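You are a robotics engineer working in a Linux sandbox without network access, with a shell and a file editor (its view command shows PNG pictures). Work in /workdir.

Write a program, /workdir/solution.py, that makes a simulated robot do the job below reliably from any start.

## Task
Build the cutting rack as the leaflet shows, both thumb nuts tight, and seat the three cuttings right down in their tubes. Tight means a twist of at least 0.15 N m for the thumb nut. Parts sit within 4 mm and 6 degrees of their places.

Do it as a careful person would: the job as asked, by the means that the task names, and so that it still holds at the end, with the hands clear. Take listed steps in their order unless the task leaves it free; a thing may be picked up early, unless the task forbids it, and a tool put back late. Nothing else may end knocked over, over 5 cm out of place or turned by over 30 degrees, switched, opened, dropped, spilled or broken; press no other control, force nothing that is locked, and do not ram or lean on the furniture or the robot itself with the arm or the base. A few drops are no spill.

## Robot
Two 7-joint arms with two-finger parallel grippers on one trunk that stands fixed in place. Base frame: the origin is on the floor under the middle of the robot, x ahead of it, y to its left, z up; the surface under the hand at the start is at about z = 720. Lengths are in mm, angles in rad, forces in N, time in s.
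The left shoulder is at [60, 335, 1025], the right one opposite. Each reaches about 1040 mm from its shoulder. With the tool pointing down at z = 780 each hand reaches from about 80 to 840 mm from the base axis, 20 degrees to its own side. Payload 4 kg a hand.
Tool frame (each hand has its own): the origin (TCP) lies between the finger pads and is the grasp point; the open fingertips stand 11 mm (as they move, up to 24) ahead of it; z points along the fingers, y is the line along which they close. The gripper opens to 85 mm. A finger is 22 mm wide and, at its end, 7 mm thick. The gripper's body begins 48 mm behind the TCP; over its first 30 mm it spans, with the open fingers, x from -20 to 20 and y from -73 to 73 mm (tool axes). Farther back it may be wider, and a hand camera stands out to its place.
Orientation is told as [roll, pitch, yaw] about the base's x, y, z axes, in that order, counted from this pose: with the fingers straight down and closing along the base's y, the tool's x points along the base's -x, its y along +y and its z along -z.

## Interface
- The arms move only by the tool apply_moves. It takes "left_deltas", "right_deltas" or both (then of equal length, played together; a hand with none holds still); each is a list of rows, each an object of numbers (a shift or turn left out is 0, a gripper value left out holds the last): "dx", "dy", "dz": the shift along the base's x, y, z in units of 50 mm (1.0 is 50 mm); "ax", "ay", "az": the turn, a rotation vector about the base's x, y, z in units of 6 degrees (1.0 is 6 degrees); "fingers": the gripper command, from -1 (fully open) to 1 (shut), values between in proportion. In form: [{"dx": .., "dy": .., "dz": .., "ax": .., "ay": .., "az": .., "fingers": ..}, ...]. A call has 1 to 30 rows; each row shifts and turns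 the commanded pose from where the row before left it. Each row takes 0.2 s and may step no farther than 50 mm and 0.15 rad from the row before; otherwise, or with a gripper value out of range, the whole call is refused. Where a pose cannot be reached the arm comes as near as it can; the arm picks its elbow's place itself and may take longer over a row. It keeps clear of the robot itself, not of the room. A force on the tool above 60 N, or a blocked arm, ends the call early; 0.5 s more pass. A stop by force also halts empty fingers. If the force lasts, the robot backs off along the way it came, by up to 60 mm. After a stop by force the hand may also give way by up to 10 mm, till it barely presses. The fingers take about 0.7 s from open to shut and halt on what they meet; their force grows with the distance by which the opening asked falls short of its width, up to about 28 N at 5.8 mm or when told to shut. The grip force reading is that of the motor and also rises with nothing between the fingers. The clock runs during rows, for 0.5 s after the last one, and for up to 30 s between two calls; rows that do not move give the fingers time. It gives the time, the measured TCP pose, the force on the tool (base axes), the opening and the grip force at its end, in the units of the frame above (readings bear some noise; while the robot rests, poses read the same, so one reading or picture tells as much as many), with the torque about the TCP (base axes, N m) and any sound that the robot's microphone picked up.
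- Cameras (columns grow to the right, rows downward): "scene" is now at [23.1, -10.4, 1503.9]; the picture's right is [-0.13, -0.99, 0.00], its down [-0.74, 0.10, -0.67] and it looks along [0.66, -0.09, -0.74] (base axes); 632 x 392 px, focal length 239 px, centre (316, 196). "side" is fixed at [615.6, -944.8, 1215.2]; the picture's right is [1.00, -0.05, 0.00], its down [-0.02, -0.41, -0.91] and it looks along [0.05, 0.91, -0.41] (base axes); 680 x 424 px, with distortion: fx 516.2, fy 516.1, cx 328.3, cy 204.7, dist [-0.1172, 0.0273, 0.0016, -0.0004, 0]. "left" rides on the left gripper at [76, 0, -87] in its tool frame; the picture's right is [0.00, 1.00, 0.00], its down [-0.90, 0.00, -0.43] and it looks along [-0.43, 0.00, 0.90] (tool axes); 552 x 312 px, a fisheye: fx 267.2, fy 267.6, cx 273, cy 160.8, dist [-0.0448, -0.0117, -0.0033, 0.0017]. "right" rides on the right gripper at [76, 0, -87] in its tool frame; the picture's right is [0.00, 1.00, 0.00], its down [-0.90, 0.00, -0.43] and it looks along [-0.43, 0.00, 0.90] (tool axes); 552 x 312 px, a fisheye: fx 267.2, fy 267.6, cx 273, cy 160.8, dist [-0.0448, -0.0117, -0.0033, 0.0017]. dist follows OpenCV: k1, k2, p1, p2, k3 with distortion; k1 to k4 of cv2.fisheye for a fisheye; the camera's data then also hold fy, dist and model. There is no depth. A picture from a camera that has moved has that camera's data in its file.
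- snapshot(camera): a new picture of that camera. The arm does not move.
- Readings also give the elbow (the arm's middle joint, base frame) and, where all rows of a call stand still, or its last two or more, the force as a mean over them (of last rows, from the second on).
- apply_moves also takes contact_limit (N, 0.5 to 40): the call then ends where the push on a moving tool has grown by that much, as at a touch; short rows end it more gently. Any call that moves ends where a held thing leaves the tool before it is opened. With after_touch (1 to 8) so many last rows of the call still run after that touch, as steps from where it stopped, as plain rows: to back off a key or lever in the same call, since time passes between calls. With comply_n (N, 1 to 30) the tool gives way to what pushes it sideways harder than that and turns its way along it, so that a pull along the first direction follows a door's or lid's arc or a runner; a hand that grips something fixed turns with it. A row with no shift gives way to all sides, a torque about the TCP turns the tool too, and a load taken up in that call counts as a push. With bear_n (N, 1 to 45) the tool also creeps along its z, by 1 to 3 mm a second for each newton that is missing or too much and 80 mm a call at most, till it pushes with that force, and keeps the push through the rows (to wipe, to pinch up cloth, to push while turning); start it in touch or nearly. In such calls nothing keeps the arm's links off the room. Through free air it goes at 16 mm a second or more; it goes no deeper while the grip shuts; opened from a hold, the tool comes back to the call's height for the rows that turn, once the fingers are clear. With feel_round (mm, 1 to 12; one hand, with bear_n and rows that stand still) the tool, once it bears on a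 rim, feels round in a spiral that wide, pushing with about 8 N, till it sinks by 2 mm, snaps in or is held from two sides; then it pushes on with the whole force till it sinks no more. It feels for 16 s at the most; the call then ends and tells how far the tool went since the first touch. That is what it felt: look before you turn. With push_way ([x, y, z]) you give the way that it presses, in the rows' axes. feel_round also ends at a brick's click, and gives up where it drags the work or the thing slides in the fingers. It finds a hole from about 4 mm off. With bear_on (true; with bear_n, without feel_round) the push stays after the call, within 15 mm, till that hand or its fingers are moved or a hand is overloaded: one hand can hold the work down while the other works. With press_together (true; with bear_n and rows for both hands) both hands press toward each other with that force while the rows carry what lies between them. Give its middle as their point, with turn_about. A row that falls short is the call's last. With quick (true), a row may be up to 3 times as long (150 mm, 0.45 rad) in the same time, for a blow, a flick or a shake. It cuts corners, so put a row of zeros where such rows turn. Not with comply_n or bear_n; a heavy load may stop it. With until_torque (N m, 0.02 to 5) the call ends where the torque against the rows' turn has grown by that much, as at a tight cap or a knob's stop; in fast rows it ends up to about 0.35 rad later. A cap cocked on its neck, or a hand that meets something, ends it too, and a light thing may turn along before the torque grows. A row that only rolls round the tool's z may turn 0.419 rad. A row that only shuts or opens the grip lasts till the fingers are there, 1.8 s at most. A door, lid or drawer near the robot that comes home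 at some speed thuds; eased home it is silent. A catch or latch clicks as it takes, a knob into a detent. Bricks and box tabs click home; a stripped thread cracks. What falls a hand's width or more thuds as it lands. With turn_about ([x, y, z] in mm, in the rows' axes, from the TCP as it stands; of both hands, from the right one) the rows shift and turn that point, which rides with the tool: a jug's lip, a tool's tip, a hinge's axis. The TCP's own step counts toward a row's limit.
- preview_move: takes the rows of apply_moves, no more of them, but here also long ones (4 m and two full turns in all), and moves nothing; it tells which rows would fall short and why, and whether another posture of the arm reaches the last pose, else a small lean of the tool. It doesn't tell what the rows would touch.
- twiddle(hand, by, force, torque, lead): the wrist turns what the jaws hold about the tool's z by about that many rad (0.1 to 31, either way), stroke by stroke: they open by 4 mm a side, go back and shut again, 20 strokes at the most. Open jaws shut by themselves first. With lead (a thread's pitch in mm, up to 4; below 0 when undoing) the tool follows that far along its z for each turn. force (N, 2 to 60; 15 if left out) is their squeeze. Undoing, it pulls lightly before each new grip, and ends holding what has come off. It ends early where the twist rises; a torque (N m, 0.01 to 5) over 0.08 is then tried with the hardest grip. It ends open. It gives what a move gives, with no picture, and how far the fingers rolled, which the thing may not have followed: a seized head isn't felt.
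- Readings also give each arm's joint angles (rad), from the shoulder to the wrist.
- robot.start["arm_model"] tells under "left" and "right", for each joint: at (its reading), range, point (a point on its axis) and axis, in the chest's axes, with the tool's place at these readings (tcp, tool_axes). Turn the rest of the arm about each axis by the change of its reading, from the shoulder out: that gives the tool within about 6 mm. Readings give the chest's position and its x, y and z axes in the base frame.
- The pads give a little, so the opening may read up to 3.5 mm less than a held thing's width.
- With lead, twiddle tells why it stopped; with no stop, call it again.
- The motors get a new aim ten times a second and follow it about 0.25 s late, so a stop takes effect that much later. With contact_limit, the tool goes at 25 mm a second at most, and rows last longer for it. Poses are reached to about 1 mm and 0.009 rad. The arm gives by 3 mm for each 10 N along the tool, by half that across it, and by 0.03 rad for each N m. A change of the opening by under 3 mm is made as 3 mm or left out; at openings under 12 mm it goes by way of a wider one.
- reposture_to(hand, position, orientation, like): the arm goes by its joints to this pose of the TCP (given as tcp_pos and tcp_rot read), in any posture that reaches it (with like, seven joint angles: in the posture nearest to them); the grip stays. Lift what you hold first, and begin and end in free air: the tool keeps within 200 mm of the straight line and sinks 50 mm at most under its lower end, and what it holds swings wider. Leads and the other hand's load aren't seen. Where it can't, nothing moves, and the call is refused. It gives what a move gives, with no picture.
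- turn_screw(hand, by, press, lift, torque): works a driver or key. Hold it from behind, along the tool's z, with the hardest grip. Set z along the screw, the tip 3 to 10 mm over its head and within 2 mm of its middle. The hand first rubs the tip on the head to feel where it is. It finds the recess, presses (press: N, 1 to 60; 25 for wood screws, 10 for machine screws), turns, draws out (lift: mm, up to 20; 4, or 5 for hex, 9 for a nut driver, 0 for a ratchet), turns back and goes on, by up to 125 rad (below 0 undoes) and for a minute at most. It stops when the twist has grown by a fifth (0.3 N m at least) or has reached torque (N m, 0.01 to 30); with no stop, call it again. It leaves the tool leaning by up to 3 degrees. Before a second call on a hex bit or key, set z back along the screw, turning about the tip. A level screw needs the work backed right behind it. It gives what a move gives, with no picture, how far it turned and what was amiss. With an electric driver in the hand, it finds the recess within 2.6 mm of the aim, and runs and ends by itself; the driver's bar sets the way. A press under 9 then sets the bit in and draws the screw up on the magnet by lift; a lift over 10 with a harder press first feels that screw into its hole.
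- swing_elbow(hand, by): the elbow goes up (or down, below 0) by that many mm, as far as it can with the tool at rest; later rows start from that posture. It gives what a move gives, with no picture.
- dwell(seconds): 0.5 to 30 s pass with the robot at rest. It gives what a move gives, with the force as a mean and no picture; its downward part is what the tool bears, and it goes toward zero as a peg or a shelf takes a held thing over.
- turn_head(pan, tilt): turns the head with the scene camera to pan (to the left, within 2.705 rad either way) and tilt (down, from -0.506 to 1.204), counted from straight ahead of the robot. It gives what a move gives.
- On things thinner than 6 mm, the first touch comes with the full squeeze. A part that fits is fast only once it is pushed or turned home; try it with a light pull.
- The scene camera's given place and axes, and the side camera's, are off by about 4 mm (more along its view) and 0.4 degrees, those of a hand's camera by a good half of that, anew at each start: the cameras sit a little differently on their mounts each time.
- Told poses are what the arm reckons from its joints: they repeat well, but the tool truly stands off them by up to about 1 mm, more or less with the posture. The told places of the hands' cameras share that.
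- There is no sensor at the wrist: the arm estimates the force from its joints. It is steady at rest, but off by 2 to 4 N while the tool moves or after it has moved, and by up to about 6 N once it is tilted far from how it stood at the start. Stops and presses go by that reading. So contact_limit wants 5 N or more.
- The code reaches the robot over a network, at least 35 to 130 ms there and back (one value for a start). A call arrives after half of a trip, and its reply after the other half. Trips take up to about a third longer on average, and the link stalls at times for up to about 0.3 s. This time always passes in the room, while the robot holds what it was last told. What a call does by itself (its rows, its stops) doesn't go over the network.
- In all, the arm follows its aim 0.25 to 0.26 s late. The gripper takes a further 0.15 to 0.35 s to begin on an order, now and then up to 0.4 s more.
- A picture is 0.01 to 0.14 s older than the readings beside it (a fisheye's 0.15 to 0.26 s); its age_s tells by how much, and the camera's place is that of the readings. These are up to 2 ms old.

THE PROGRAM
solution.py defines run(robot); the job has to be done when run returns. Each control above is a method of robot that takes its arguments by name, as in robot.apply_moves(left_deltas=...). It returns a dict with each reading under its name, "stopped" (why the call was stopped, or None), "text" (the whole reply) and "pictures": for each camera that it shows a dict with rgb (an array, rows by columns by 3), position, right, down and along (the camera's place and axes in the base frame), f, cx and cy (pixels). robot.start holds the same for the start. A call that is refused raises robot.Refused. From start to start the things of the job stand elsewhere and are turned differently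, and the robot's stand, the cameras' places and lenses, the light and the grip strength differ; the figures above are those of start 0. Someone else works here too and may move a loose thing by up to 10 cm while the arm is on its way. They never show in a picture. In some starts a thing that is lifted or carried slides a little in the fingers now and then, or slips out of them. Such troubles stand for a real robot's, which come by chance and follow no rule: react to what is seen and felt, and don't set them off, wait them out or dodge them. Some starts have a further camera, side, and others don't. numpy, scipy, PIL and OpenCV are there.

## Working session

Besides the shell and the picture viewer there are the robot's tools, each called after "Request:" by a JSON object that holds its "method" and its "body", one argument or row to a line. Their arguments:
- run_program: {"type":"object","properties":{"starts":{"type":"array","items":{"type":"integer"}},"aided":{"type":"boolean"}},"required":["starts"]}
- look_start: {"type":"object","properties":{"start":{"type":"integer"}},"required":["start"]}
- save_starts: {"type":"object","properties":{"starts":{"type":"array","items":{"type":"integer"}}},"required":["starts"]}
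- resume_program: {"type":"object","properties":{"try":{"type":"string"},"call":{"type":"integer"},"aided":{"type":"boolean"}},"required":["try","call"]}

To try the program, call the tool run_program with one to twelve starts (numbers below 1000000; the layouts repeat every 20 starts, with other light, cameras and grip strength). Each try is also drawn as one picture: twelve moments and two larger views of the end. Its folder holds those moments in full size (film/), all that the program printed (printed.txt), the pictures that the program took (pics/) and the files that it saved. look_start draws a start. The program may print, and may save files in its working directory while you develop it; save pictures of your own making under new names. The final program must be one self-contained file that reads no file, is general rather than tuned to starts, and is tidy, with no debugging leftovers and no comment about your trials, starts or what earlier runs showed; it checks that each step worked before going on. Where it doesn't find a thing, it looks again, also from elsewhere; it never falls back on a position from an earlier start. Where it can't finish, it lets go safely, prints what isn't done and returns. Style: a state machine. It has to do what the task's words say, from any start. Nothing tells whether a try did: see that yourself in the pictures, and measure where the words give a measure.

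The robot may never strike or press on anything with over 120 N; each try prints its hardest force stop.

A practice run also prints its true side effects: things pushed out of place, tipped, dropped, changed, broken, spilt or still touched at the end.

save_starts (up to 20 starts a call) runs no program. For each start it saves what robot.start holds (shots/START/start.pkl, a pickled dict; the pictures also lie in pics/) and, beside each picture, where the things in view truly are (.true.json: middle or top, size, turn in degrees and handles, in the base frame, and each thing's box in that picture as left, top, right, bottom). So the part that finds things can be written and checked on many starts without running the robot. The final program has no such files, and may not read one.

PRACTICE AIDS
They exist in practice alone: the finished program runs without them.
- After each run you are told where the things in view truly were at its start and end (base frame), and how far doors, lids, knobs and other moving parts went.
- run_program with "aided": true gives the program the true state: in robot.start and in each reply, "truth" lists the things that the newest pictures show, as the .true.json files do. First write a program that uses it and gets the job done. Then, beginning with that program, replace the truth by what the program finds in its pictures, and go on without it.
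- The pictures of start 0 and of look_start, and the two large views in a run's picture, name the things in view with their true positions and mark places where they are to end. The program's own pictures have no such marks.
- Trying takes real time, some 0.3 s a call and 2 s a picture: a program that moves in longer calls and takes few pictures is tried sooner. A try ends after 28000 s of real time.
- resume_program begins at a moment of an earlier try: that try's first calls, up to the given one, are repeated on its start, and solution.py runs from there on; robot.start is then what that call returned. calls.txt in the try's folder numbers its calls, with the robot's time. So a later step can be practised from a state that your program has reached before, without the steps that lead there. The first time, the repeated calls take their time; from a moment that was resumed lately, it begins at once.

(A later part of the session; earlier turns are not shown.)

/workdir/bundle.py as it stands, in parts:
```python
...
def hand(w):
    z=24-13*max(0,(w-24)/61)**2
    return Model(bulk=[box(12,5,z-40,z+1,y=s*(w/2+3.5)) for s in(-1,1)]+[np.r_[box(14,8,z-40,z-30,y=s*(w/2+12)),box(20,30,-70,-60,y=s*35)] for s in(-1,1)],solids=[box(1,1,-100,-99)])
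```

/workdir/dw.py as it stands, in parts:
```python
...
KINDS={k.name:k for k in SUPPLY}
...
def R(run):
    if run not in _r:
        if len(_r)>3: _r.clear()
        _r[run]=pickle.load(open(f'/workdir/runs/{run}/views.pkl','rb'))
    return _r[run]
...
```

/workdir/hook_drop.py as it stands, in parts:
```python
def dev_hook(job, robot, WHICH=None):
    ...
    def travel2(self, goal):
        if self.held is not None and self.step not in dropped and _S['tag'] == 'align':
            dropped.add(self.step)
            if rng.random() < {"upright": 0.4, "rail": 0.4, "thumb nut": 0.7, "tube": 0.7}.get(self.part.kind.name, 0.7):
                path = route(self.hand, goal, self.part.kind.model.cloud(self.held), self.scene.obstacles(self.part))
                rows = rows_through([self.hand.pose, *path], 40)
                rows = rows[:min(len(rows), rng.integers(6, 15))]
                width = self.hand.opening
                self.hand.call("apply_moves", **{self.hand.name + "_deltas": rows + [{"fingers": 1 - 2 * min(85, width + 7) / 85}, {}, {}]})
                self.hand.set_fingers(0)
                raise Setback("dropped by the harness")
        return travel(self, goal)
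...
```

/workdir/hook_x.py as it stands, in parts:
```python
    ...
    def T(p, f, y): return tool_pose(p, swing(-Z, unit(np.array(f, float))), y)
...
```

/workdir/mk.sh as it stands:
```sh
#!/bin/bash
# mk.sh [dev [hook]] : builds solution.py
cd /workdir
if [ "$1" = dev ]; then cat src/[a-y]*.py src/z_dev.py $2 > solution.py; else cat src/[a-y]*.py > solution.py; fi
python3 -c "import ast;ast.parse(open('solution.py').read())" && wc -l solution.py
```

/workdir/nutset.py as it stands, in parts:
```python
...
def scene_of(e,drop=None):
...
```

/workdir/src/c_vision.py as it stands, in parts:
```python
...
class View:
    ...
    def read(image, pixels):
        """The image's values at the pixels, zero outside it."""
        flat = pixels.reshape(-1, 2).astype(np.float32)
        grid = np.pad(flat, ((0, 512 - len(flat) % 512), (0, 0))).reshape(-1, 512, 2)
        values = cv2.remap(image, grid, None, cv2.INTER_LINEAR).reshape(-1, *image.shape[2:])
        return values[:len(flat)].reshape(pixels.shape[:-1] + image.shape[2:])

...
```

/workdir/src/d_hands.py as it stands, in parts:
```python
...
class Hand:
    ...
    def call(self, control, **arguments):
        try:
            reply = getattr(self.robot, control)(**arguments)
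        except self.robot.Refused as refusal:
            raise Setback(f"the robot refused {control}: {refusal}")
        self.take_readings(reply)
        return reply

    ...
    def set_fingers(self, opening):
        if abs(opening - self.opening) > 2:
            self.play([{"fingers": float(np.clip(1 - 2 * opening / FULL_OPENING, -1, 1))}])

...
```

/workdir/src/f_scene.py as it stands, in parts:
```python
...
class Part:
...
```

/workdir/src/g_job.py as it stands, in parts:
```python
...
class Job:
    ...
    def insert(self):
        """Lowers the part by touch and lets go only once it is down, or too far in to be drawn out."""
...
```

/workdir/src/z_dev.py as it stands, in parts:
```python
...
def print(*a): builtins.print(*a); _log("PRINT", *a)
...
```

```bash
cd /workdir && cat src/e_planning.py src/f_scene.py src/z_dev.py
```

```text
# ------------------------------------------------------------------ planning

STANDOFF = 45.0  # how far back along the tool the hand stops to look
TRAVEL_MARGIN = 12

Plan = namedtuple("Plan", "cost hand grasp start goal pick place")


def clearances(points, obstacles):
    """How near each point comes to the table or to one of the (model, pose) pairs, up to 20 mm."""
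    least = np.minimum(points[..., 2] - TABLE_HEIGHT, 20.0)
    for model, pose in obstacles:
        local = apply(inverse(pose), points)
        close = ((local > model.low - 20) & (local < model.high + 20)).all(-1)
        if close.any():
            least[close] = np.minimum(least[close], model.distance(local[close]))
    return least


def room_at(tool, width, play, obstacles):
    """The hand's clearance while it comes to a part open and rises with it shut."""
    opened = apply(tool, hand_cloud(round(min(width + play, FULL_OPENING))))
    shut = apply(tool, hand_cloud(round(width)))
    swept = [opened - back * tool[:3, 2] for back in (0, STANDOFF / 2, STANDOFF)] + [shut + up * Z for up in (1, 20, 45)]
    return clearances(np.concatenate(swept), obstacles).min()


def roomy_opening(tool, width, obstacles):
    """The widest opening that keeps the fingers as clear as they can be."""
    rooms = [room_at(tool, width, play, obstacles) for play in PLAYS]
    return min(FULL_OPENING, width + next(play for play, room in zip(PLAYS, rooms) if room >= min(5, rooms[-1])))


def stances(hand, kind, pose, holds, obstacles):
    """Tool poses for each grasp and each like turn of a part, and their strains; infinite where plainly blocked."""
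    alike = np.array([pose @ turn(2 * np.pi * k / kind.turns * Z) for k in range(kind.turns)])
    tools = alike @ np.array([grasp.pose for grasp in holds])[:, None]
    strain = np.maximum(hand.strain(tools), hand.strain(shift(z=kind.entry + 5) @ tools))
    lowest = (tools[..., 2, :3] @ HAND_BODY.corners.T).min(-1) + tools[..., 2, 3]
    strain[lowest < TABLE_HEIGHT + BOARD_THICKNESS] = np.inf
    openings = [grasp.width + PLAYS[-1] for grasp in holds]
    tips = np.array([rectangle(8, opening / 2 + 6, z=fingertip(opening)) for opening in openings])
    possible = np.isfinite(strain)
    blocked = clearances(apply_each(tools, tips[:, None])[possible], obstacles).min(-1) < 0.5
    strain[possible] += np.where(blocked, np.inf, 0)
    return tools, strain


def best_stance(tools, strains, width, obstacles):
    """The least costly of some tool poses that has room, as (cost, pose)."""
    best = np.inf, None
    for k in np.argsort(strains):
        if strains[k] >= best[0]:
            break
        room = room_at(tools[k], width, PLAYS[-1], obstacles)
        cost = strains[k] + 0.3 * max(3 - room, 0)
        if room > 0.5 and cost < best[0]:
            best = cost, tools[k]
    return best


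def plan_transfer(hands, kind, holds, start, goal, obstacles):
    """The best hand and grasp to take a part from one pose to another, or None."""
    options = []
    for hand in hands:
        ends = [stances(hand, kind, pose, holds, obstacles) for pose in (start, goal)]
        for k, grasp in enumerate(holds):
            bound = grasp.cost + sum(strains[k].min() for _, strains in ends)
            options.append((bound, hand, grasp, [(tools[k], strains[k]) for tools, strains in ends]))
    best = Plan(np.inf, *[None] * 6)
    for bound, hand, grasp, ends in sorted(options, key=lambda option: option[0]):
        if bound >= best.cost:
            break
        pick_cost, pick = best_stance(*ends[0], grasp.width, obstacles)
        if pick is not None:
            place_cost, place = best_stance(*ends[1], grasp.width, obstacles)
            if grasp.cost + pick_cost + place_cost < best.cost:
                best = Plan(grasp.cost + pick_cost + place_cost, hand, grasp, start, goal, pick, place)
    return best if best.hand else None


def layings(kind, spots, obstacles):
    """Poses in which a part lies clear on one of some spots, those with its top toward the robot first."""
    for spot, angle, rest in product(spots, (0, 0.8, -0.8, 1.6, -1.6, np.pi), kind.rests):
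        facing = turn((np.pi + angle - np.arctan2(rest[1, 2], rest[0, 2])) * Z) @ rest
        pose = shift(*spot - apply(facing, kind.model.centre) * [1, 1, 0]) @ facing
        if clearances(apply(pose, kind.skin), obstacles[1:]).min() > 10:
            yield pose


def plan_laying(hands, kind, start, spots, seat, obstacles):
    """A transfer that lays a part on a free spot, from where it can go to its seat, or None."""
    for goal in layings(kind, spots, obstacles):
        plan = plan_transfer(hands, kind, kind.holds + kind.rescues, start, goal, obstacles)
        if plan and plan_transfer(hands, kind, kind.holds, goal, seat, obstacles):
            return plan
    return None


def plan_nudge(hands, kind, pose, spot, obstacles):
    """A hand, a pose for its shut fingertips on top of a part, and a way to drag it into the open; or None."""
    skin, centre = apply(pose, kind.skin), apply(pose, kind.model.centre)
    way = max(circle(35, sides=16), key=lambda way: 0.03 * way @ unit(spot - centre) + sum(
        np.sort(clearances(skin + share * way, obstacles[1:]))[:20].mean() for share in (0.3, 1)))
    top = [*centre[:2], skin[norm((skin - centre)[:, :2]) < 15, 2].max()]
    tools = np.array([tool_pose(top, lean, yaw) @ shift(z=-fingertip(0))
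                      for lean in lattice((0.6, 0.6, 0), (0.2, 0.2, 1)) for yaw in np.arange(8) * np.pi / 4])
    options = [(*best_stance(tools, hand.strain(tools) + 1 + tools[:, 2, 2], 0, obstacles), hand) for hand in hands]
    _, tool, hand = min(options, key=lambda option: option[0])
    return None if tool is None else (hand, tool, way)


def least_lifts(hand, poses, cloud, obstacles):
    """How far each tool pose has to be raised for some points in its frame to pass over everything."""
    heights = ndimage.maximum_filter(terrain(obstacles), 2 * TRAVEL_MARGIN + 1) + TRAVEL_MARGIN
    lifts = np.zeros(len(poses))
    for _ in range(3):
        raised = np.array([hand.within_reach(shift(z=lift) @ pose) for pose, lift in zip(poses, lifts)])
        lifts += np.maximum(-height_above(heights, apply_each(raised, cloud)), 0)
    return lifts


def route(hand, goal, load, obstacles):
    """Poses from the hand to the goal that rise over whatever is in the way.

    load holds points of what is carried, in the tool frame.
    """
    cloud, poses = np.r_[hand_cloud(round(hand.opening)), load], hand.glide([goal])
    lifts = ndimage.maximum_filter1d(least_lifts(hand, poses, cloud, obstacles), 3)
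    lifts = np.minimum(np.maximum.accumulate(lifts), np.maximum.accumulate(lifts[::-1])[::-1])
    return [hand.within_reach(shift(z=lift) @ pose) for pose, lift in zip(poses + [goal], [*lifts, 0])]


# --------------------------------------------------------------------- scene

LEAST_SCORE = 0.3
LEAST_PROMISE = 0.12  # from here on a find is worth a closer look


class Part:
    def __init__(self, kind):
        self.kind = kind
        self.pose = None  # None while its whereabouts are unknown
        self.home = None  # its pose as supplied
        self.last_seen = WORK_AREA.mean(0)
        self.strayed = False
        self.false_leads = []  # places where a closer look did not find it

    def lose(self, pose):
        self.pose, self.last_seen, self.strayed = None, apply(pose, self.kind.model.centre), True

    def promise(self, find):
        """A find's score, with more trust in what is near where the part was lost and has not misled before."""
        score, centre = find[0], apply(find[1], self.kind.model.centre)
        doubts = sum(norm(centre - place) < 20 for place in self.false_leads)
        return score * 0.7 ** doubts * np.exp(-norm((centre - self.last_seen)[:2]) / 600)


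class Scene:
    """What is known to be on the table."""

    def __init__(self):
        self.base = None
        self.fixtures = []
        self.parts = [Part(kind) for kind, count in SUPPLY.items() for _ in range(count)]

    def missing(self):
        return [part for part in self.parts if part.pose is None]

    def obstacles(self, without=None):
        return self.fixtures + [(part.kind.model, part.pose) for part in self.parts
                                if part.pose is not None and part is not without]

    def board_points(self, margin=0.0):
        model, pose = self.fixtures[0]
        points = WORK_AREA + BOARD_THICKNESS * Z
        return points[model.distance(apply(inverse(pose), points) * [1, 1, 0] - Z) < margin]

    def resting_places(self):
        """Points on the table round the board, on the board, on the base and on the rail."""
        places = [self.board_points(35) - BOARD_THICKNESS * Z]
        for model, pose in self.fixtures[:2] + [item for item in self.obstacles() if item[0] is RAIL.model]:
            top = WORK_AREA * [1, 1, 0] + apply(pose, model.corners)[:, 2].max() * Z
            places.append(top[model.distance(apply(inverse(pose), top - 2 * Z)) < 0])
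        places = np.concatenate(places)
        covered = [model.distance(apply(inverse(pose), places + 4 * Z)) < 0 for model, pose in self.fixtures[:2]]
        return places[~np.any(covered, 0)]

    def free_spots(self, part):
        """Places on the board with room round them, near the robot and the rack, best first."""
        points = self.board_points(-0.5)[::7]
        room = np.min([model.distance(apply(inverse(pose), points + 5 * Z)) for model, pose in self.obstacles(part)[1:]], 0)
        room = np.minimum(room, points[:, 0] - points[:, 0].min() + 10)
        merit = np.minimum(room, 70) - 0.15 * np.maximum(points[:, 0] - 660, 0) - 0.03 * np.abs(points[:, 1])
        spots = []
        for _ in range(3):
            spots.append(points[merit.argmax()])
            merit[norm(points - spots[-1]) < 70] = -np.inf
        return spots

    def classify(self, views):
        for view in views:
            view.classify((self.board_points(-0.5) if self.fixtures else WORK_AREA)[::3], self.obstacles()[1:])

    def find_base(self, views):
        self.classify(views)
        found = search(BASE, views, [shift(z=BASE.stand)], WORK_AREA + BOARD_THICKNESS * Z)
        if found and found[0][0] > 0.5:
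            pose = found[0][1]
            self.base = placed(turn(nearest_angle(2 * heading(pose), 0) / 2 * Z), pose[:3, 3])
            self.fixtures = [(BASE.holder, self.base @ shift(z=-BASE.stand)), (BASE.model, self.base)]

    def find_supplied(self, views):
        """Looks for the missing parts as they are supplied, standing on the board or in holders."""
        self.classify(views)
        for part in self.missing():
            kind = part.kind
            finds = search(kind, views, [shift(z=kind.stand)], self.board_points(), self.obstacles())
            pose = next((pose for score, pose in finds if score > LEAST_SCORE and self.has_room(kind, pose)), None)
            part.pose = part.home = pose
            if pose is not None and kind.holder:
                facing = self.base if kind.round else turn(heading(pose) * Z)
                self.fixtures.append((kind.holder, placed(facing, pose[:3, 3] - kind.stand * Z)))

    def find_fallen(self, kind, views, around, within, guesses):
        """The poses in which a part may lie near a place, as (score, pose), best first."""
        self.classify(views)
        places = self.resting_places()
        places = places[norm((places - around)[:, :2]) < within]
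        finds = search(kind, views, kind.rests + kind.props, places, self.obstacles(), guesses, leaning=True)
        return [(score, pose) for score, pose in finds if self.has_room(kind, pose)]

    def has_room(self, kind, pose):
        """Whether a pose keeps off the known parts, but for what goes through their holes."""
        return all((part.kind.model.distance(apply(inverse(part.pose) @ pose, kind.inside)) < 0).mean()
                   < (0.05 if part.kind is kind else 0.5) for part in self.parts if part.pose is not None)


# ---- practice harness (not part of the final program)
import pickle, time, traceback, builtins
np.set_printoptions(precision=1, suppress=True, linewidth=200)
_LOG = open("log.txt", "w")
_S = dict(t=0.0, truth=None, views=[], tag="", job=None)
def _log(*a): builtins.print(f"{_S['t']:6.1f}", *a, file=_LOG, flush=True)
def print(*a): builtins.print(*a); _log("PRINT", *a)
def _fmt(T): return "None" if T is None else f"{T[:3,3]} rot {np.degrees(Rotation.from_matrix(T[:3,:3]).as_rotvec())}"
_NAMES = {"base": "rack base", "upright": "upright", "rail": "rail", "thumb nut": "nut", "tube": "rooting", "green cutting": "ivy", "pink cutting": "nerve", "yellow cutting": "peper"}
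def _true(kind, pose):
    if not _S["truth"] or pose is None: return ""
    c = apply(pose, kind.model.centre)
    ts = [t for t in _S["truth"] if _NAMES[kind.name] in t["name"]]
    if not ts: return "TRUE none"
    t = min(ts, key=lambda t: norm(np.array(t["centre"]) - c))
    return f"TRUE {t['centre']} err {c - t['centre']} yaw {t['yaw']} tilt {t['tilt']}"
_call = Hand.call
def _call2(self, control, **kw):
    t = time.time(); r = _call(self, control, **kw); _S["t"] = r["time"]
    if r.get("truth"): _S["truth"] = r["truth"]
    rows = kw.get(self.name + "_deltas")
    extra = {k: v for k, v in kw.items() if not k.endswith("_deltas") and k not in ("like", "hand")}
    notes = [l[:110] for l in r["text"].split("\n") if "out of reach" in l or "went since" in l or "rolled" in l or "sound" in l or "heard" in l]
    _log("   ", self.name[0], control[:7], len(rows or []), extra or "", "->", self.pose[:3, 3], f"f{np.round(self.pose[:3,2]*100).astype(int)} y{yaw_of(self.pose):.2f} j{np.round(self.joints[[0,2,4,5,6]],1)} w{self.opening} F", r[self.name + "_contact_force"], (r["stopped"] or "")[:140], *notes)
    return r
Hand.call = _call2
_follow = Hand.follow
def _follow2(self, poses, stride, **o):
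    s = _follow(self, poses, stride, **o)
    if not o and (norm((self.pose - poses[-1])[:3, 3]) > 3 or norm(rotation_between(self.pose, poses[-1])) > 0.03): _log("      MISS", (self.pose - poses[-1])[:3, 3], np.degrees(rotation_between(poses[-1], self.pose)))
    return s
Hand.follow = _follow2
_reaches = Hand.reaches
def _reaches2(self, *goals):
    got = {}
    class Spy:
        def preview_move(s, **kw):
            got.update(robot.preview_move(**kw)); return got
    robot, self.robot = self.robot, Spy()
    try: ok = _reaches(self, *goals)
    finally: self.robot = robot
    if not ok: _log("      NOREACH", self.name[0], *[g[:3, 3] for g in goals], got["text"][:200].replace("\n", "|"))
    return ok
Hand.reaches = _reaches2
_look = Hand.look
def _look2(self):
    got = {}
    class Spy:
        def snapshot(s, **kw):
            got.update(robot.snapshot(**kw)); return got
    robot, self.robot = self.robot, Spy()
    try: v = _look(self)
    finally: self.robot = robot
    if got.get("truth"): _S["truth"] = got["truth"]
    j = _S["job"]; p = dict(got["pictures"][self.name]); p["rgb"] = cv2.imencode(".png", np.asarray(p["rgb"]))[1]
    v.index = len(_S["views"])
    _S["views"].append(dict(tag=_S["tag"], step=j.step and j.step.name, hand=self.name, pic=p, cam=v.pose, tool=self.pose, opening=self.opening, truth=_S["truth"], t=_S["t"], held=j.held, base=j.scene.base,
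        parts=[(q.kind.name, q.pose) for q in j.scene.parts], holders=[T for m, T in j.scene.fixtures], fits=[]))
    _log("    look", v.index, f"mount {self.mount_support:.2f}" if v.index < 6 else "")
    return v
Hand.look = _look2
_locate = locate
_Q = dict(on=False)
def locate(model, guess, views, spread, *a, **kw):
    pose, support = _locate(model, guess, views, spread, *a, **kw)
    if _Q["on"]:
        kind = next((k for k in SUPPLY if k.model is model), None)
        d = inverse(guess) @ pose
        _log("      fit", kind.name if kind else "rack", f"{support:.2f}", pose[:3, 3], "moved", (pose - guess)[:3, 3], np.degrees(rotation_between(guess, pose)), f"tilt {np.degrees(tilt_of(pose)):.1f}", _true(kind, pose) if kind else "")
        for v in views: _S["views"][v.index]["fits"].append((kind.name if kind else "rack", guess, pose, support, np.array(spread)))
    return pose, support
def _loud(name):
    f = getattr(Job, name)
    def g(self, *a, **kw):
        _Q["on"] = True
        try: return f(self, *a, **kw)
        finally: _Q["on"] = False
    setattr(Job, name, g)
for _n in ("sight_part", "sight_base", "stud_offset"): _loud(_n)
_search = search
def search(kind, views, rests, *a, **kw):
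    t = time.time(); f = _search(kind, views, rests, *a, **kw)
    _log("      search", kind.name, len(rests), f"{time.time()-t:.1f}s", "; ".join(f"{s:.2f} {np.round(apply(p, kind.model.centre)).astype(int)} t{np.degrees(tilt_of(p)):.0f}" for s, p in f[:4]), _true(kind, f[0][1]) if f else "")
    return f
def _state(name):
    f = getattr(Job, name)
    def g(self):
        _S["tag"] = name; _log(name.upper(), self.step.name if self.step else "")
        r = f(self)
        if name == "plan_move" and self.plan: _log("      plan", self.plan.hand.name, f"{self.plan.cost:.2f}", self.plan.pick[:3, 3], np.round(self.plan.pick[:3, 2] * 100), self.plan.place[:3, 3], np.round(self.plan.place[:3, 2] * 100), "w", self.plan.grasp.width, "goal", self.plan.goal[:3, 3], "ruled out", [len(h.ruled_out) for h in self.hands])
        if name == "read_leaflet": _log("      ", [s.name for s in self.steps[-3:]])
        return r
    setattr(Job, name, g)
for _n in "get_ready survey seek study nudge read_leaflet plan_move approach pick align insert verify fasten lay_down put_back inspect retire".split(): _state(_n)
def run(robot):
    job = _S["job"] = Job(robot); t = time.time()
    try:
        if "dev_hook" in globals(): dev_hook(job, robot)
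        job.run()
    except Exception:
        print(traceback.format_exc())
    finally:
        pickle.dump(_S["views"], open("views.pkl", "wb")); _log("real", round(time.time() - t), "cpu", round(time.process_time()))
```

```bash
cd /workdir && cat src/g_job.py
```

```text
# ------------------------------------------------------------------- the job

# Viewpoints: the TCP's place from the base or from a part, and the tool's forward lean.
SURVEYS = ([(-130, y, 210, 0.6) for y in (-250, 0, 250)],
           [(-40, y, 190, 0.5) for y in (-330, -110, 110, 300)],
           [(-190, y, 150, 0.7) for y in (-330, -110, 110, 300)])
CLOSE_VIEWPOINTS = [(-30, -90, 65, 0.6), (-100, 0, 50, 1.1), (-30, 90, 65, 0.6)]
LEAFLET_VIEWPOINTS = [(130, -40, 170, 1.35), (170, -90, 160, 1.3), (60, 0, 170, 1.5), (150, 90, 170, 1.35)]
INSPECTION_VIEWPOINTS = [(-105, -45, 140, 1.3), (-90, 45, 160, 1.15)]

# How far a guessed pose may be off, usually and at worst: three shifts and three turns.
NEARBY = np.array([[3, 3, 1.5, 0.04, 0.04, 0.05], [9, 9, 4.5, 0.12, 0.12, 0.15]])
SEATED = np.array([[1.5, 1.5, 2, 0.03, 0.03, 0.03], [4.5, 4.5, 6, 0.09, 0.09, 0.09]])
IN_HAND = np.array([[2.5, 0.5, 2, 0.02, 0.09, 0.015], [5.5, 0.7, 5.5, 0.025, 0.35, 0.025]])
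IN_MORTISE = np.array([0.5, 0.5, 0.1, 0.005, 0.003, 0.01])
FIXED = np.array([2, 2, 1.2, 0.003, 0.003, 0.005])

TRIES_PER_STEP = 12


def misfit(kind, pose, goal):
    """How far a part is from a goal pose: sideways, upward and in angle."""
    offset = apply(pose, kind.model.centre) - apply(goal, kind.model.centre)
    twist = 0 if kind.round else nearest_angle(2 * heading(inverse(goal) @ pose), 0) / 2
    return norm(offset[:2]), offset[2], np.hypot(norm(swing(pose[:3, 2], goal[:3, 2])), twist)


def sits_at(kind, pose, goal):
    return pose is not None and (np.abs(misfit(kind, pose, goal)) < kind.tolerance).all()


def deep_in(kind, pose, goal):
    """Whether a part is so far into its seat that drawing it out could lift the rack."""
    sideways, upward, _ = misfit(kind, pose, goal)
    return sideways < 10 and upward < kind.entry - 22


def tool_for(kind, held, tool, goal):
    """The tool pose nearest to the given one that brings the held part to a goal."""
    pose = tool @ held
    pose = turn(swing(pose[:3, 2], goal[:3, 2])) @ pose
    if not kind.round:
        pose = pose @ turn(-nearest_angle(2 * heading(inverse(goal) @ pose), 0) / 2 * Z)
    return placed(pose, goal[:3, 3]) @ inverse(held)


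def twist_met(stopped):
    """The torque that the reason for a twiddle's stop speaks for."""
    slip = re.search(r"slip, at about ([\d.]+) N m", stopped or "")
    return float(slip[1]) if slip else NUT_TORQUE * ("twist" in (stopped or ""))


class Job:
    """The state machine. Each state is a method that returns the next state."""

    def __init__(self, robot):
        self.hands = [Hand(robot, "right"), Hand(robot, "left")]
        self.hand = None  # the hand at work; the other one is parked
        self.scene = Scene()
        self.steps = []
        self.seated = {}  # step: its part
        self.tight = set()
        self.turned = Counter()  # step: how far its nut has been spun
        self.setbacks = Counter()
        self.searches = 0  # for the part that is lost
        self.step = self.part = self.plan = None
        self.held = None  # the carried part's pose in the tool frame
        self.goal = None  # where the carried part is to go

    def run(self):
        state = self.get_ready
        while state:
            try:
                state = state()
            except Setback as setback:
                state = self.recover(state, setback)
        self.report()

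    # ---- moving

    def use(self, hand):
        if self.hand not in (None, hand):
            self.park()
        self.hand = hand

    def route_to(self, goal):
        if self.held is None:
            return route(self.hand, goal, np.zeros((0, 3)), self.scene.obstacles())
        return route(self.hand, goal, self.part.kind.model.cloud(self.held), self.scene.obstacles(self.part))

    def park(self):
        if not self.hand.is_parked():
            self.hand.move(self.route_to(self.hand.parking), exact=False)
            self.hand.park()

    def can_reach(self, hand, *goals):
        """Whether the hand gets through some poses, if need be after a fresh start from its parking pose."""
        if hand.reaches(*goals):
            return True
        if hand is not self.hand or hand.is_parked():
            return False
        self.park()
        return hand.reaches(*goals)

    def travel(self, goal, exact=True):
        self.can_reach(self.hand, goal)
        self.hand.move(self.route_to(goal), exact=exact)

    def back_off(self):
        self.hand.move([self.hand.within_reach(self.hand.pose @ shift(z=-STANDOFF))], 15)

    def let_go(self, width):
        hand = self.hand
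        if self.held is not None:
            self.part.pose, self.held = hand.pose @ self.held, None
        hand.set_fingers(roomy_opening(hand.pose, width, self.scene.obstacles(self.part)))
        self.back_off()

    def reach_in(self, tool):
        """Brings the open fingers from the standoff to a tool pose, stopping at any touch."""
        self.hand.move([self.hand.within_reach(tool @ shift(z=10 - STANDOFF))])
        for _ in range(2):
            self.hand.creep(tool)
            if norm((self.hand.pose - tool)[:3, 3]) < 2.5:
                return
        self.back_off()
        raise Setback("something is in the way of the fingers")

    # ---- seeing

    def look_from(self, viewpoint, anchor=None):
        """A view from beside an anchor, or the base, with the hand on that side."""
        if anchor is None:
            base = self.scene.base if self.scene.base is not None else shift(*WORK_AREA.mean(0) + [-30, 0, 30])
            position = anchor = apply(base, viewpoint[:3])
        else:
            position = anchor + viewpoint[:3]
        self.use(self.hands[int(anchor[1] > 60)])
        self.hand.set_fingers(FULL_OPENING)
        tool = tool_pose(position, -viewpoint[3] * Y, np.pi)
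        lift, = least_lifts(self.hand, [tool], hand_cloud(FULL_OPENING), self.scene.obstacles())
        self.travel(shift(z=lift) @ tool, exact=False)
        return self.hand.look()

    def look_over(self, viewpoints):
        return [self.look_from(point) for point in viewpoints[::-1 if self.hand is self.hands[1] else 1]]

    def sight_part(self, part, guesses, views, spreads, **options):
        """Locates a part near one of some guessed poses, or farther off if it fits clearly better there; else None."""
        kind, blockers, fits = part.kind, self.scene.obstacles(part), []
        for guess in guesses:
            for spread, bonus in ((np.minimum(spreads[0], kind.leeway), 0.08), (spreads[1], 0)):
                pose, support = locate(kind.model, guess, views, spread, blockers, kind.gains, **options)
                fits.append((support + bonus, pose if support > kind.least_support else None))
        pose = max(fits, key=lambda fit: fit[0])[1]
        if pose is not None and kind is TUBE and part.strayed:
            for_it, against = (mouth_evidence(way, views[0], blockers) for way in (pose, pose @ END_FOR_END))
            if against > for_it + 0.05:
                return pose @ END_FOR_END
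        return pose

    def sight_held(self, view):
        tool = self.hand.pose
        return self.sight_part(self.part, [tool @ self.held], [view], IN_HAND, axes=tool, pivot=apply(tool, 15 * Z))

    def sight_base(self, views, blockers=()):
        """The base's pose as the views show it, going by all the wooden parts of the rack; else None."""
        wood = [step for step in self.seated if step.kind in (UPRIGHT, RAIL)]
        rack = Model.joined([(BASE.model, np.eye(4))] + [(step.kind.model, shift(*step.seat)) for step in wood])
        blockers = [*blockers, *((step.kind.model, part.pose) for step, part in self.seated.items() if step not in wood)]
        pose, support = locate(rack, self.scene.base, views, FIXED, blockers, pivot=self.scene.base[:3, 3])
        return pose if support > BASE.least_support else None

    def stud_offset(self, base, view, blockers):
        """How far the studs that the step's part goes over stand off their places, on average."""
        offsets = []
        for step, part in self.seated.items():
            if step.kind is UPRIGHT and abs(step.seat[1] - self.step.seat[1]) < 100:
                seat = self.seat_of(step, base)
                others = [item for item in self.scene.obstacles(part) if item[1] is not self.part.pose]
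                pose, _ = locate(UPRIGHT.model, seat, [view], IN_MORTISE, others + blockers, pivot=seat[:3, 3])
                offsets.append(apply(pose, 77 * Z) - apply(seat, 77 * Z))
        return np.mean(offsets, 0) * [1, 1, 0]

    def seat(self):
        return self.seat_of(self.step, self.scene.base)

    def seat_of(self, step, base):
        """Where a step's part goes; a nut that is not yet tight stands higher."""
        return base @ shift(*step.seat) @ shift(z=NUT_TRAVEL * (step.kind is NUT and step not in self.tight))

    # ---- states

    def get_ready(self):
        for hand in self.hands:
            hand.look()
            hand.park()
        return self.survey

    def survey(self):
        """Looks for the base and the parts, from other places while something is missing."""
        for viewpoints in SURVEYS:
            views = self.look_over(viewpoints)
            if self.scene.base is None:
                self.scene.find_base(views)
            if self.scene.base is not None:
                self.scene.find_supplied(views)
            if not self.scene.missing():
                break
        if self.scene.base is None:
            raise Setback("the rack's base is not in sight")
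        return self.read_leaflet

    def read_leaflet(self):
        for viewpoint in LEAFLET_VIEWPOINTS:
            colours = colours_on_leaflet(self.look_from(viewpoint))
            if colours:
                self.steps = assembly_steps(colours)
                return self.choose
        raise Setback("the leaflet can't be read")

    def choose(self):
        """Takes up the first open step, with a lost part for it or else the nearest one."""
        self.step = next(iter(self.open_steps()), None)
        self.part = self.seated.get(self.step)
        if self.step is None:
            return self.inspect
        if self.part:
            return self.fasten
        spare = [part for part in self.scene.parts if part.kind is self.step.kind and part not in self.seated.values()]
        self.part = min(spare, key=lambda part: 0 if part.pose is None else norm((part.pose - self.seat())[:3, 3]))
        return self.seek if self.part.pose is None else self.plan_move

    def seek(self):
        """Looks over the table for a lost part, from other places after each failure."""
        part = self.part
        views = self.look_over(SURVEYS[self.searches % len(SURVEYS)])
        self.searches += 1
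        guesses = [pose for pose in (self.seat(), part.home) if pose is not None]
        finds = self.scene.find_fallen(part.kind, views, part.last_seen, np.inf, guesses)
        if max(map(part.promise, finds), default=0) < LEAST_PROMISE:
            raise Setback("the part is not in sight")
        part.pose = max(finds, key=part.promise)[1]
        return self.study

    def study(self):
        """Makes out from close by how a part lies."""
        part, lead = self.part, self.part.pose
        centre = apply(lead, part.kind.model.centre)
        views = [self.look_from(point, centre) for point in CLOSE_VIEWPOINTS]
        part.pose = None
        finds = self.scene.find_fallen(part.kind, views, centre, part.kind.model.radius / 2 + 20, [lead])
        if not finds or finds[0][0] < LEAST_SCORE:
            part.false_leads.append(centre)
            raise Setback("a closer look does not show the part")
        part.pose, part.false_leads = finds[0][1], []
        return self.verify if sits_at(part.kind, part.pose, self.seat()) else self.plan_move

    def plan_move(self):
        """Plans to take the part to its seat or, failing that, to lay it down in a handier pose."""
        part, kind, obstacles = self.part, self.part.kind, self.scene.obstacles(self.part)
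        for _ in range(8):
            self.plan = plan = (
                plan_transfer(self.hands, kind, kind.holds, part.pose, self.seat(), obstacles)
                or plan_laying(self.hands, kind, part.pose, self.scene.free_spots(part), self.seat(), obstacles))
            if not plan:
                break
            if self.can_reach(plan.hand, plan.pick, plan.place):
                return self.approach
            plan.hand.ruled_out.append(plan.place if plan.hand.reaches(plan.pick) else plan.pick)
        return self.nudge

    def nudge(self):
        """Drags a part that can't be taken hold of toward the open."""
        part, pose = self.part, self.part.pose
        plan = plan_nudge(self.hands, part.kind, pose, self.scene.free_spots(part)[0], self.scene.obstacles(part))
        if plan:
            hand, tool, way = plan
            self.use(hand)
            hand.set_fingers(0)
            self.travel(shift(z=30) @ tool)
            hand.creep(shift(z=-6) @ tool)
            hand.wipe(way)
            hand.move([shift(z=40) @ hand.pose], 15)
        part.lose(pose)
        raise Setback("there is no room to take hold of the part")

    def approach(self):
        """Stops short of the part and looks whether it is still where it was seen."""
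        part, plan = self.part, self.plan
        self.use(plan.hand)
        self.hand.set_fingers(roomy_opening(plan.pick, plan.grasp.width, self.scene.obstacles(part)))
        self.travel(plan.pick @ shift(z=-STANDOFF))
        part.pose = self.sight_part(part, [plan.start], [self.hand.look()], NEARBY)
        if part.pose is None:
            part.lose(plan.start)
            raise Setback("the part is not where it was seen")
        sideways, upward, angle = misfit(part.kind, part.pose, plan.start)
        if np.hypot(sideways, upward) > 5 or angle > 0.12:
            raise Setback("the part lies a little differently")
        return self.pick

    def pick(self):
        hand, part, plan = self.hand, self.part, self.plan
        grip = apply(inverse(plan.start) @ plan.pick, 15 * Z)
        before, after = apply(plan.start, grip), apply(part.pose, grip)
        self.reach_in(shift(*after - before) @ turn(rotation_between(plan.start, part.pose) * Z, before) @ plan.pick)
        hand.set_fingers(0)
        if not hand.holding or abs(hand.opening - plan.grasp.width) > 4:
            width = hand.opening
            part.lose(plan.start)
            self.let_go(plan.grasp.width)
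            raise Setback(f"the fingers shut at {width} mm")
        self.held, self.goal, self.searches = inverse(plan.pick) @ plan.start, plan.goal, 0
        if not sits_at(part.kind, plan.goal, self.seat()):
            return self.lay_down
        return self.insert if deep_in(part.kind, part.pose, plan.goal) else self.align

    def align(self):
        """Sees the held part and the rack in one picture and brings the part over its seat."""
        hand, kind = self.hand, self.part.kind
        tool = tool_for(kind, self.held, self.plan.place, self.goal)
        aside = kind.aside + 10 * (self.setbacks[self.step] % 3)
        for _ in range(3):
            self.travel(shift(-aside, 0, kind.entry + 22) @ tool)
            view = hand.look()
            pose = self.sight_held(view)
            base = None if pose is None else self.sight_base([view], [(kind.model, pose)])
            if base is None:
                raise Setback("the part and the rack can't both be made out")
            self.held, self.goal = inverse(hand.pose) @ pose, self.seat_of(self.step, base)
            if kind in (RAIL, NUT):
                self.goal = shift(*self.stud_offset(base, view, [(kind.model, pose)])) @ self.goal
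            before, tool = tool, tool_for(kind, self.held, tool, self.goal)
            if np.isinf(hand.strain(tool)) or room_at(tool, hand.opening, PLAYS[-1], self.scene.obstacles(self.part)) < -1:
                return self.put_back
            if norm(rotation_between(before, tool)) < 0.04:
                break
        hand.move([shift(z=kind.entry + height) @ tool for height in (22, 12)], 20)
        return self.insert

    def insert(self):
        """Lowers the part by touch and lets go only once it is down, or too far in to be drawn out."""
        hand, kind = self.hand, self.part.kind
        tool = tool_for(kind, self.held, hand.pose, self.goal)
        over = shift(z=min(kind.entry + 3, (hand.pose - tool)[2, 3])) @ tool
        hand.creep(over, shift(z=-3) @ tool, force=kind.push)
        if (hand.pose - tool)[2, 3] > kind.snag:
            hand.feel_down()
        pose = self.sight_held(hand.look())
        if pose is not None:
            self.held = inverse(hand.pose) @ pose
        pose = hand.pose @ self.held
        if not sits_at(kind, pose, self.goal) and not deep_in(kind, pose, self.goal):
            hand.move([shift(z=kind.entry + 12 - (hand.pose - tool)[2, 3]) @ hand.pose], 10)
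            raise Setback("the part does not go in")
        self.let_go(hand.opening)
        return self.verify

    def verify(self):
        part, view = self.part, self.hand.look()
        base = self.sight_base([view], [(part.kind.model, part.pose)])
        seat = self.seat() if base is None else self.seat_of(self.step, base)
        part.pose = self.sight_part(part, [seat, part.pose], [view], SEATED)
        if not sits_at(part.kind, part.pose, seat):
            if part.pose is None or not deep_in(part.kind, part.pose, seat):
                part.lose(seat)
            raise Setback("the part does not sit in its place")
        self.seated[self.step] = part
        for hand in self.hands:
            hand.ruled_out.clear()
        return self.choose

    def fasten(self):
        """Spins the nut down the length of its thread, until it has stood up to the torque twice running."""
        nut = self.part
        height = apply(self.scene.base, self.step.seat)[2] + 10

        def over_nut(hand, lean, yaw):
            centre = [*apply(nut.pose, 10 * Z)[:2], height]
            return tool_pose(centre, lean * np.cross(unit((centre - hand.shoulder) * [1, 1, 0]), Z), yaw) @ shift(z=-18.5)

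        hand, lean = next(((hand, lean) for lean in np.arange(0, 0.2, 0.005) for hand in self.hands
                           if np.isfinite(hand.strain(over_nut(hand, lean, np.pi)))), (None, None))
        if hand is None:
            raise Setback("the nut is out of reach")
        self.use(hand)
        hand.set_fingers(40)
        self.travel(over_nut(hand, lean, np.pi) @ shift(z=-STANDOFF))
        seen = self.sight_part(nut, [nut.pose], [hand.look()], SEATED)
        if not sits_at(NUT, seen, nut.pose):
            del self.seated[self.step]
            nut.lose(nut.pose)
            raise Setback("the nut is not on its stud")
        self.reach_in(over_nut(hand, lean, np.pi))
        resisted = 0
        for _ in range(9):
            reply = hand.call("twiddle", hand=hand.name, by=8, force=15, torque=NUT_TORQUE, lead=THREAD_PITCH)
            self.turned[self.step] += reply["fingers rolled"]
            resisted = resisted + 1 if twist_met(reply["stopped"]) > LEAST_NUT_TORQUE else 0
            if resisted == 2 or reply["stopped"] and not resisted:
                break
            hand.move([over_nut(hand, lean, np.pi)], 5)
        hand.set_fingers(45)
        self.back_off()
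        if resisted < 2:
            raise Setback("the nut does not get tight")
        if self.turned[self.step] < 0.6 * 2 * np.pi * NUT_TRAVEL / THREAD_PITCH:
            raise Setback("the nut jams before it is down")
        self.tight.add(self.step)
        nut.pose = shift(z=-NUT_TRAVEL) @ nut.pose
        return self.choose

    def lay_down(self):
        """Sets the held part down by touch, outside the rack."""
        self.travel(shift(z=self.part.kind.stand + 25) @ self.plan.place)
        self.hand.creep(shift(z=-8) @ self.plan.place)
        self.let_go(self.hand.opening)
        return self.choose

    def put_back(self):
        """Finds a place for a part that can't be fitted as it is held: its holder, or a free spot."""
        hand, part, obstacles = self.hand, self.part, self.scene.obstacles(self.part)
        self.setbacks[self.step] += 1
        spots, grasp = self.scene.free_spots(part), Grasp(inverse(self.held), hand.opening, 0)
        for goal in [part.home] * (part.home is not None) + list(layings(part.kind, spots, obstacles)):
            tools, strains = stances(hand, part.kind, goal, [grasp], obstacles)
            _, tool = best_stance(tools[0], strains[0], grasp.width, obstacles)
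            if tool is not None:
                break
        else:
            tool = placed(self.plan.pick, spots[0])
            tool = shift(z=spots[0][2] - apply(tool @ self.held, part.kind.skin)[:, 2].min()) @ tool
        self.plan = self.plan._replace(place=tool)
        return self.lay_down

    def inspect(self):
        """Looks at the finished rack from the front; a cutting that has risen or tipped is seated anew."""
        views = [self.look_from(point) for point in INSPECTION_VIEWPOINTS]
        base = self.sight_base(views)
        for step, part in list(self.seated.items()):
            seat = self.seat_of(step, self.scene.base if base is None else base)
            pose = self.sight_part(part, [seat], views, SEATED)
            if step.kind in CUTTINGS.values() and not sits_at(step.kind, pose, seat):
                self.step = step
                part.lose(seat)
                del self.seated[step]
                raise Setback("the part no longer sits in its place")
        return self.retire

    def retire(self):
        if self.held is not None and self.hand.holding:
            self.put_back()()
        if self.hand:
            self.park()
        return None

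    # ---- when a check fails

    def recover(self, state, setback):
        print(f"{self.step.name if self.step else 'preparing'}: {setback}")
        self.setbacks[self.step] += 1
        if self.held is not None and not self.hand.holding:
            self.part.lose(self.hand.pose @ self.held)
            self.held = None
        if self.step not in self.seated:
            self.tight.discard(self.step)
        if state == self.retire:
            return None
        if self.setbacks[self.step] >= TRIES_PER_STEP:
            return self.retire
        if self.held is not None:
            return self.align if self.setbacks[self.step] % 4 and state != self.lay_down else self.put_back
        return self.choose if self.steps else self.survey

    def open_steps(self):
        return [step for step in self.steps if step not in (self.tight if step.kind is NUT else self.seated)]

    def report(self):
        if not self.steps:
            print("Not done: the whole job.")
        elif self.open_steps():
            print("Not done:", ", ".join(step.name for step in self.open_steps()) + ".")
        else:
            print("The rack is built, both nuts are tight and the cuttings are seated.")


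def run(robot):
    Job(robot).run()
```

```bash
cd /workdir && cat nutset.py; echo ------; cat /tmp/ts2.py; echo ------; cat /tmp/ts.py; echo -----; cat /tmp/sv.py; echo ----; cat dw.py; ls runs | tail -20
```

```text
from dw import *
ALL=['024_start0','024_start1']+[f'025_start{k}' for k in range(2,12)]
KEY={"upright": "upright", "rail": "rail", "thumb nut": "nut", "tube": "rooting", "green cutting": "ivy", "pink cutting": "nerve", "yellow cutting": "peper"}
def tru(e,n,g):
    c=apply(g,KINDS[n].model.centre); ts=[t for t in e['truth'] if KEY[n] in t['name']]
    return min(ts,key=lambda t:norm(np.array(t['centre'])-c)) if ts else None
def first_aligns(name,runs=ALL):
    for run in runs:
        r=R(run)
        for i,e in enumerate(r):
            if e['tag']=='align' and r[i-1]['tag']=='approach' and e['fits'] and name in e['fits'][0][0]: yield run,i
def scene_of(e,drop=None):
    "Scene as the log entry knew it"
    s=Scene(); s.base=e['base']; s.fixtures=[(BASE.holder,e['holders'][0]),(BASE.model,e['holders'][1])]
    for T in e['holders'][2:]:
        y,x=T[1,3],T[0,3]
        k=RAIL if x>800 else UPRIGHT if y>60 else TUBE if x>660 else CUTTINGS['green']
        s.fixtures.append((k.holder,T))
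    for p,(n,T) in zip(s.parts,e['parts']): p.pose=T
    return s
def cmp(e,kind,pose):
    t=tru(e,kind.name,pose); c=apply(pose,kind.model.centre)
    return f"c{np.round(c).astype(int)} t{np.degrees(tilt_of(pose)):3.0f}" + (f" | err {np.round(c-t['centre'],1)} true t{t['tilt']}" if t else " | no truth")
------
import sys,time; sys.path.insert(0,'/workdir')
from nutset import *
for run,ids,k in (('028_start1',(48,49,50,51),'thumb nut'),('028_start1',(61,62,63),'tube'),('028_start1',(64,65,66),'tube'),('028_start1',(95,96,97),'tube'),('028_start1',(121,122,123),'tube'),('028_start1',(124,125,126),'tube'),('028_start0',(52,53,54),'tube'),('028_start0',(55,56,57),'tube'),('028_start0',(78,79,80,81),'tube'),('028_start0',(82,83,84),'tube')):
    vs=[W(run,i) for i in ids]; e=vs[0].e; s=scene_of(e); kind=KINDS[k]; t=time.time(); around,within,guesses=WORK_AREA.mean(0),np.inf,[]
    if e['tag']=='study':
        prev=R(run)[ids[0]-1]['parts']; j=[j for j,(n,p) in enumerate(prev) if p is None][-1]; lead=s.parts[j].pose; s.parts[j].pose=None; around,within,guesses=apply(lead,kind.model.centre),kind.model.radius/2+20,[lead]
    f=s.find_fallen(kind,vs,around,within,guesses)
    print(run[4:],ids,f'{time.time()-t:.0f}s',*[f'{sc:.2f} '+cmp(dict(truth=[t for v in vs for t in v.e['truth']]),kind,p) for sc,p in f[:1]],[f'{sc:.2f} {np.round(apply(p,kind.model.centre)).astype(int)}' for sc,p in f[1:3]],flush=True)
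------
import sys,time; sys.path.insert(0,'/workdir')
from nutset import *
for run,ids,k in (('025_start11',(11,12,13),'upright'),('025_start11',(18,19,20,21),'upright'),('025_start6',(11,12,13),'upright'),('025_start5',(11,12,13),'upright'),('025_start3',(21,22,23),'rail'),('025_start7',(26,27,28,29),'thumb nut'),('025_start7',(46,47,48,49),'thumb nut')):
    vs=[W(run,i) for i in ids]; e=vs[0].e; s=scene_of(e); kind=KINDS[k]; t=time.time()
    f=search(kind,vs,kind.rests,s.resting_places(),s.obstacles(),leaning=True)
    print(run,ids,f'{time.time()-t:.0f}s')
    for sc,p in f[:3]: print(f'   {sc:.2f}',cmp(vs[-1].e,kind,p))
-----
import sys,time; sys.path.insert(0,'/workdir')
from nutset import *
import dv
_s=dv.G['search']; last={}
def spy(kind,*a,**k):
    f=_s(kind,*a,**k); last.setdefault(kind.name,[]).append('/'.join(f'{x[0]:.2f}'[1:] for x in f[:2])); return f
dv.G['search']=spy
for run in sys.argv[1:] or ALL:
    last.clear(); vs=[W(run,i) for i in (2,3,4)]; s=Scene(); s.find_base(vs); s.find_supplied(vs)
    tr=dict(truth=[t for v in vs for t in v.e['truth']])
    err=max(norm(apply(p.pose,p.kind.model.centre)[:2]-tru(tr,p.kind.name,p.pose)['centre'][:2]) for p in s.parts if p.pose is not None)
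    print(run[4:],'missing',[p.kind.name for p in s.missing()],f'{err:.1f}',' '.join(f"{k[:3]} {' '.join(v)}" for k,v in last.items() if k[:3] in('tub','yel','thu')),flush=True)
----
"""offline helpers for harness runs"""
from dv import *
KINDS={k.name:k for k in SUPPLY}
_r={}
def R(run):
    if run not in _r:
        if len(_r)>3: _r.clear()
        _r[run]=pickle.load(open(f'/workdir/runs/{run}/views.pkl','rb'))
    return _r[run]
def W(run,i):
    e=R(run)[i]; p=dict(e['pic']); p['rgb']=cv2.imdecode(p['rgb'],1)
    v=View(p,e['cam'],[(finger_shade(round(e['opening'])),e['tool'])]); v.e=e; v.tool=e['tool']; return v
def sheet(run,ids,name,cols=3,s=.75,gamma=.75):
    ims=[]
    for i in ids:
        v=W(run,i); im=(255*(v.rgb/255.)**gamma).astype(np.uint8)
        ims.append(label(cv2.resize(im,None,fx=s,fy=s,interpolation=cv2.INTER_AREA),f"{i} {v.e['tag']} {v.e['step']}"))
    save(f'/workdir/v/{name}.png',grid(ims,cols))
024_start0
024_start1
025_start10
025_start11
025_start2
025_start3
025_start4
025_start5
025_start6
025_start7
025_start8
025_start9
026_start8
027_start0
027_start1
027_start4
027_start8
028_start0
028_start1
029_start1
```

```bash
cd /workdir && cat dv.py | head -20; cat > /tmp/g1.py <<'E'
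import sys,time; sys.path.insert(0,'/workdir')
from nutset import *
run='028_start1'
for i in (61,62,63,64,95,121):
    e=R(run)[i]; print(i,e['tag'],e['step'],[(n[:4],None if T is None else np.round(T[:3,3]).astype(int).tolist()) for n,T in e['parts'] if n=='tube'])
s=scene_of(R(run)[61]); print([(p.kind.name) for p in s.parts]); print([n for n,T in R(run)[61]['parts']])
E
python3 /tmp/g1.py; python3 /tmp/ts2.py
```

```text
"""offline helpers"""
import pickle,glob,sys,os
import numpy as np, cv2
from cam import save,grid
G={}
for f in sorted(glob.glob('/workdir/src/[a-y]*.py')): exec(compile(open(f).read(),f,'exec'),G)
globals().update({k:v for k,v in G.items() if not k.startswith('__')})
np.set_printoptions(precision=2,suppress=True,linewidth=170)
RUNS=[f'runs/016_start{k}' for k in(1,2,3,4)]+[f'runs/017_start{k}' for k in(7,8,10,11,12,13,14,15)]
_c={}
def L(run):
    if run not in _c:
        _c.clear(); _c[run]={e['tag']:e for e in pickle.load(open(f'/workdir/{run}/log.pkl','rb'))}
    return _c[run]
def campose(p):
    T=np.eye(4); T[:3,:3]=Rotation.from_matrix(np.c_[p['right'],p['down'],p['along']]).as_matrix(); T[:3,3]=p['position']; return T
def tcp(e):
    h=e['cam']; T=np.eye(4); T[:3,:3]=Rotation.from_euler('xyz',e['st'][h+'_tcp_rot']).as_matrix(); T=T@DOWN; T[:3,3]=e['st'][h+'_tcp_pos']; return T
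def overlay(view,items,s=3,crop=None,pad=15,gamma=.75,blockers=()):
    E=[Edges(m,T,view,blockers) for m,T in items]
61 seek left tube [('tube', [700, -431, 731]), ('tube', [697, -361, 732]), ('tube', None)]
62 seek left tube [('tube', [700, -431, 731]), ('tube', [697, -361, 732]), ('tube', None)]
63 seek left tube [('tube', [700, -431, 731]), ('tube', [697, -361, 732]), ('tube', None)]
64 study left tube [('tube', [700, -431, 731]), ('tube', [697, -361, 732]), ('tube', [726, -20, 824])]
95 seek middle tube [('tube', [700, -431, 731]), ('tube', None), ('tube', [719, -30, 750])]
121 seek right tube [('tube', None), ('tube', [719, -30, 750])]
['upright', 'upright', 'rail', 'thumb nut', 'thumb nut', 'tube', 'tube', 'tube', 'green cutting', 'pink cutting', 'yellow cutting']
['upright', 'upright', 'rail', 'thumb nut', 'tube', 'tube', 'tube', 'green cutting', 'pink cutting', 'yellow cutting']
start1 (48, 49, 50, 51) 17s 0.60 c[621 166 742] t 40 | err [ 1.1  1.1 -0.7] true t48 ['0.36 [667 -83 757]', '0.33 [685 -90 741]']
start1 (61, 62, 63) 16s 0.46 c[ 703 -440  780] t 19 | err [  5.1 -11.9   1.5] true t0 ['0.44 [717 -50 867]', '0.30 [ 756 -139  766]']
start1 (64, 65, 66) 14s 0.48 c[716 -50 865] t  0 | err [ 0.3  0.6 -0.8] true t0 ['0.11 [762 -50 791]', '0.01 [673 -54 780]']
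start1 (95, 96, 97) 13s 0.53 c[ 703 -440  779] t 19 | err [  5.  -12.4   1.1] true t0 ['0.44 [541 354 757]', '0.32 [ 718 -502  732]']
start1 (121, 122, 123) 15s 0.36 c[ 720 -131  831] t 90 | err [  1.4  15.  -17.5] true t44 ['0.20 [ 740 -152  844]', '0.15 [ 748 -190  802]']
start1 (124, 125, 126) 14s 0.50 c[ 719 -145  849] t 44 | err [ 0.   0.6 -0.3] true t44 ['0.24 [ 731 -158  798]', '0.11 [ 750 -141  800]']
start0 (52, 53, 54) 17s 0.49 c[ 712 -141  867] t  2 | err [ 1.2 -0.   0.6] true t0 ['0.19 [574 341 758]', '0.19 [ 721 -166  867]']
start0 (55, 56, 57) 15s 0.46 c[ 711 -141  866] t  0 | err [-0.1  0.1 -0.2] true t0 ['0.15 [ 753 -135  819]', '0.11 [ 710 -188  829]']
start0 (78, 79, 80, 81) 23s 0.47 c[829 -80 741] t 89 | err [ 0.4  3.4 -3.1] true t90 []
start0 (82, 83, 84) 15s 0.56 c[829 -81 743] t 89 | err [ 0.1  1.8 -1.1] true t90 []
```

```bash
cd /workdir && python3 - <<'E'
import re
s=open('hook_drop.py').read()
s=s.replace('''rows + [{"fingers": 1 - 2 * min(85, width + 7) / 85}, {}, {}]})
''','''rows})
                self.hand.set_fingers(min(85, width + 9))
                self.hand.call("dwell", seconds=1)
''')
open('hook_drop.py','w').write(s)
s=open('nutset.py').read()
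s=s.replace("    for p,(n,T) in zip(s.parts,e['parts']): p.pose=T\n","    s.parts=[Part(KINDS[n]) for n,T in e['parts']]\n    for p,(n,T) in zip(s.parts,e['parts']): p.pose=T\n")
open('nutset.py','w').write(s)
E
./mk.sh dev
```

```text
1810 solution.py
```

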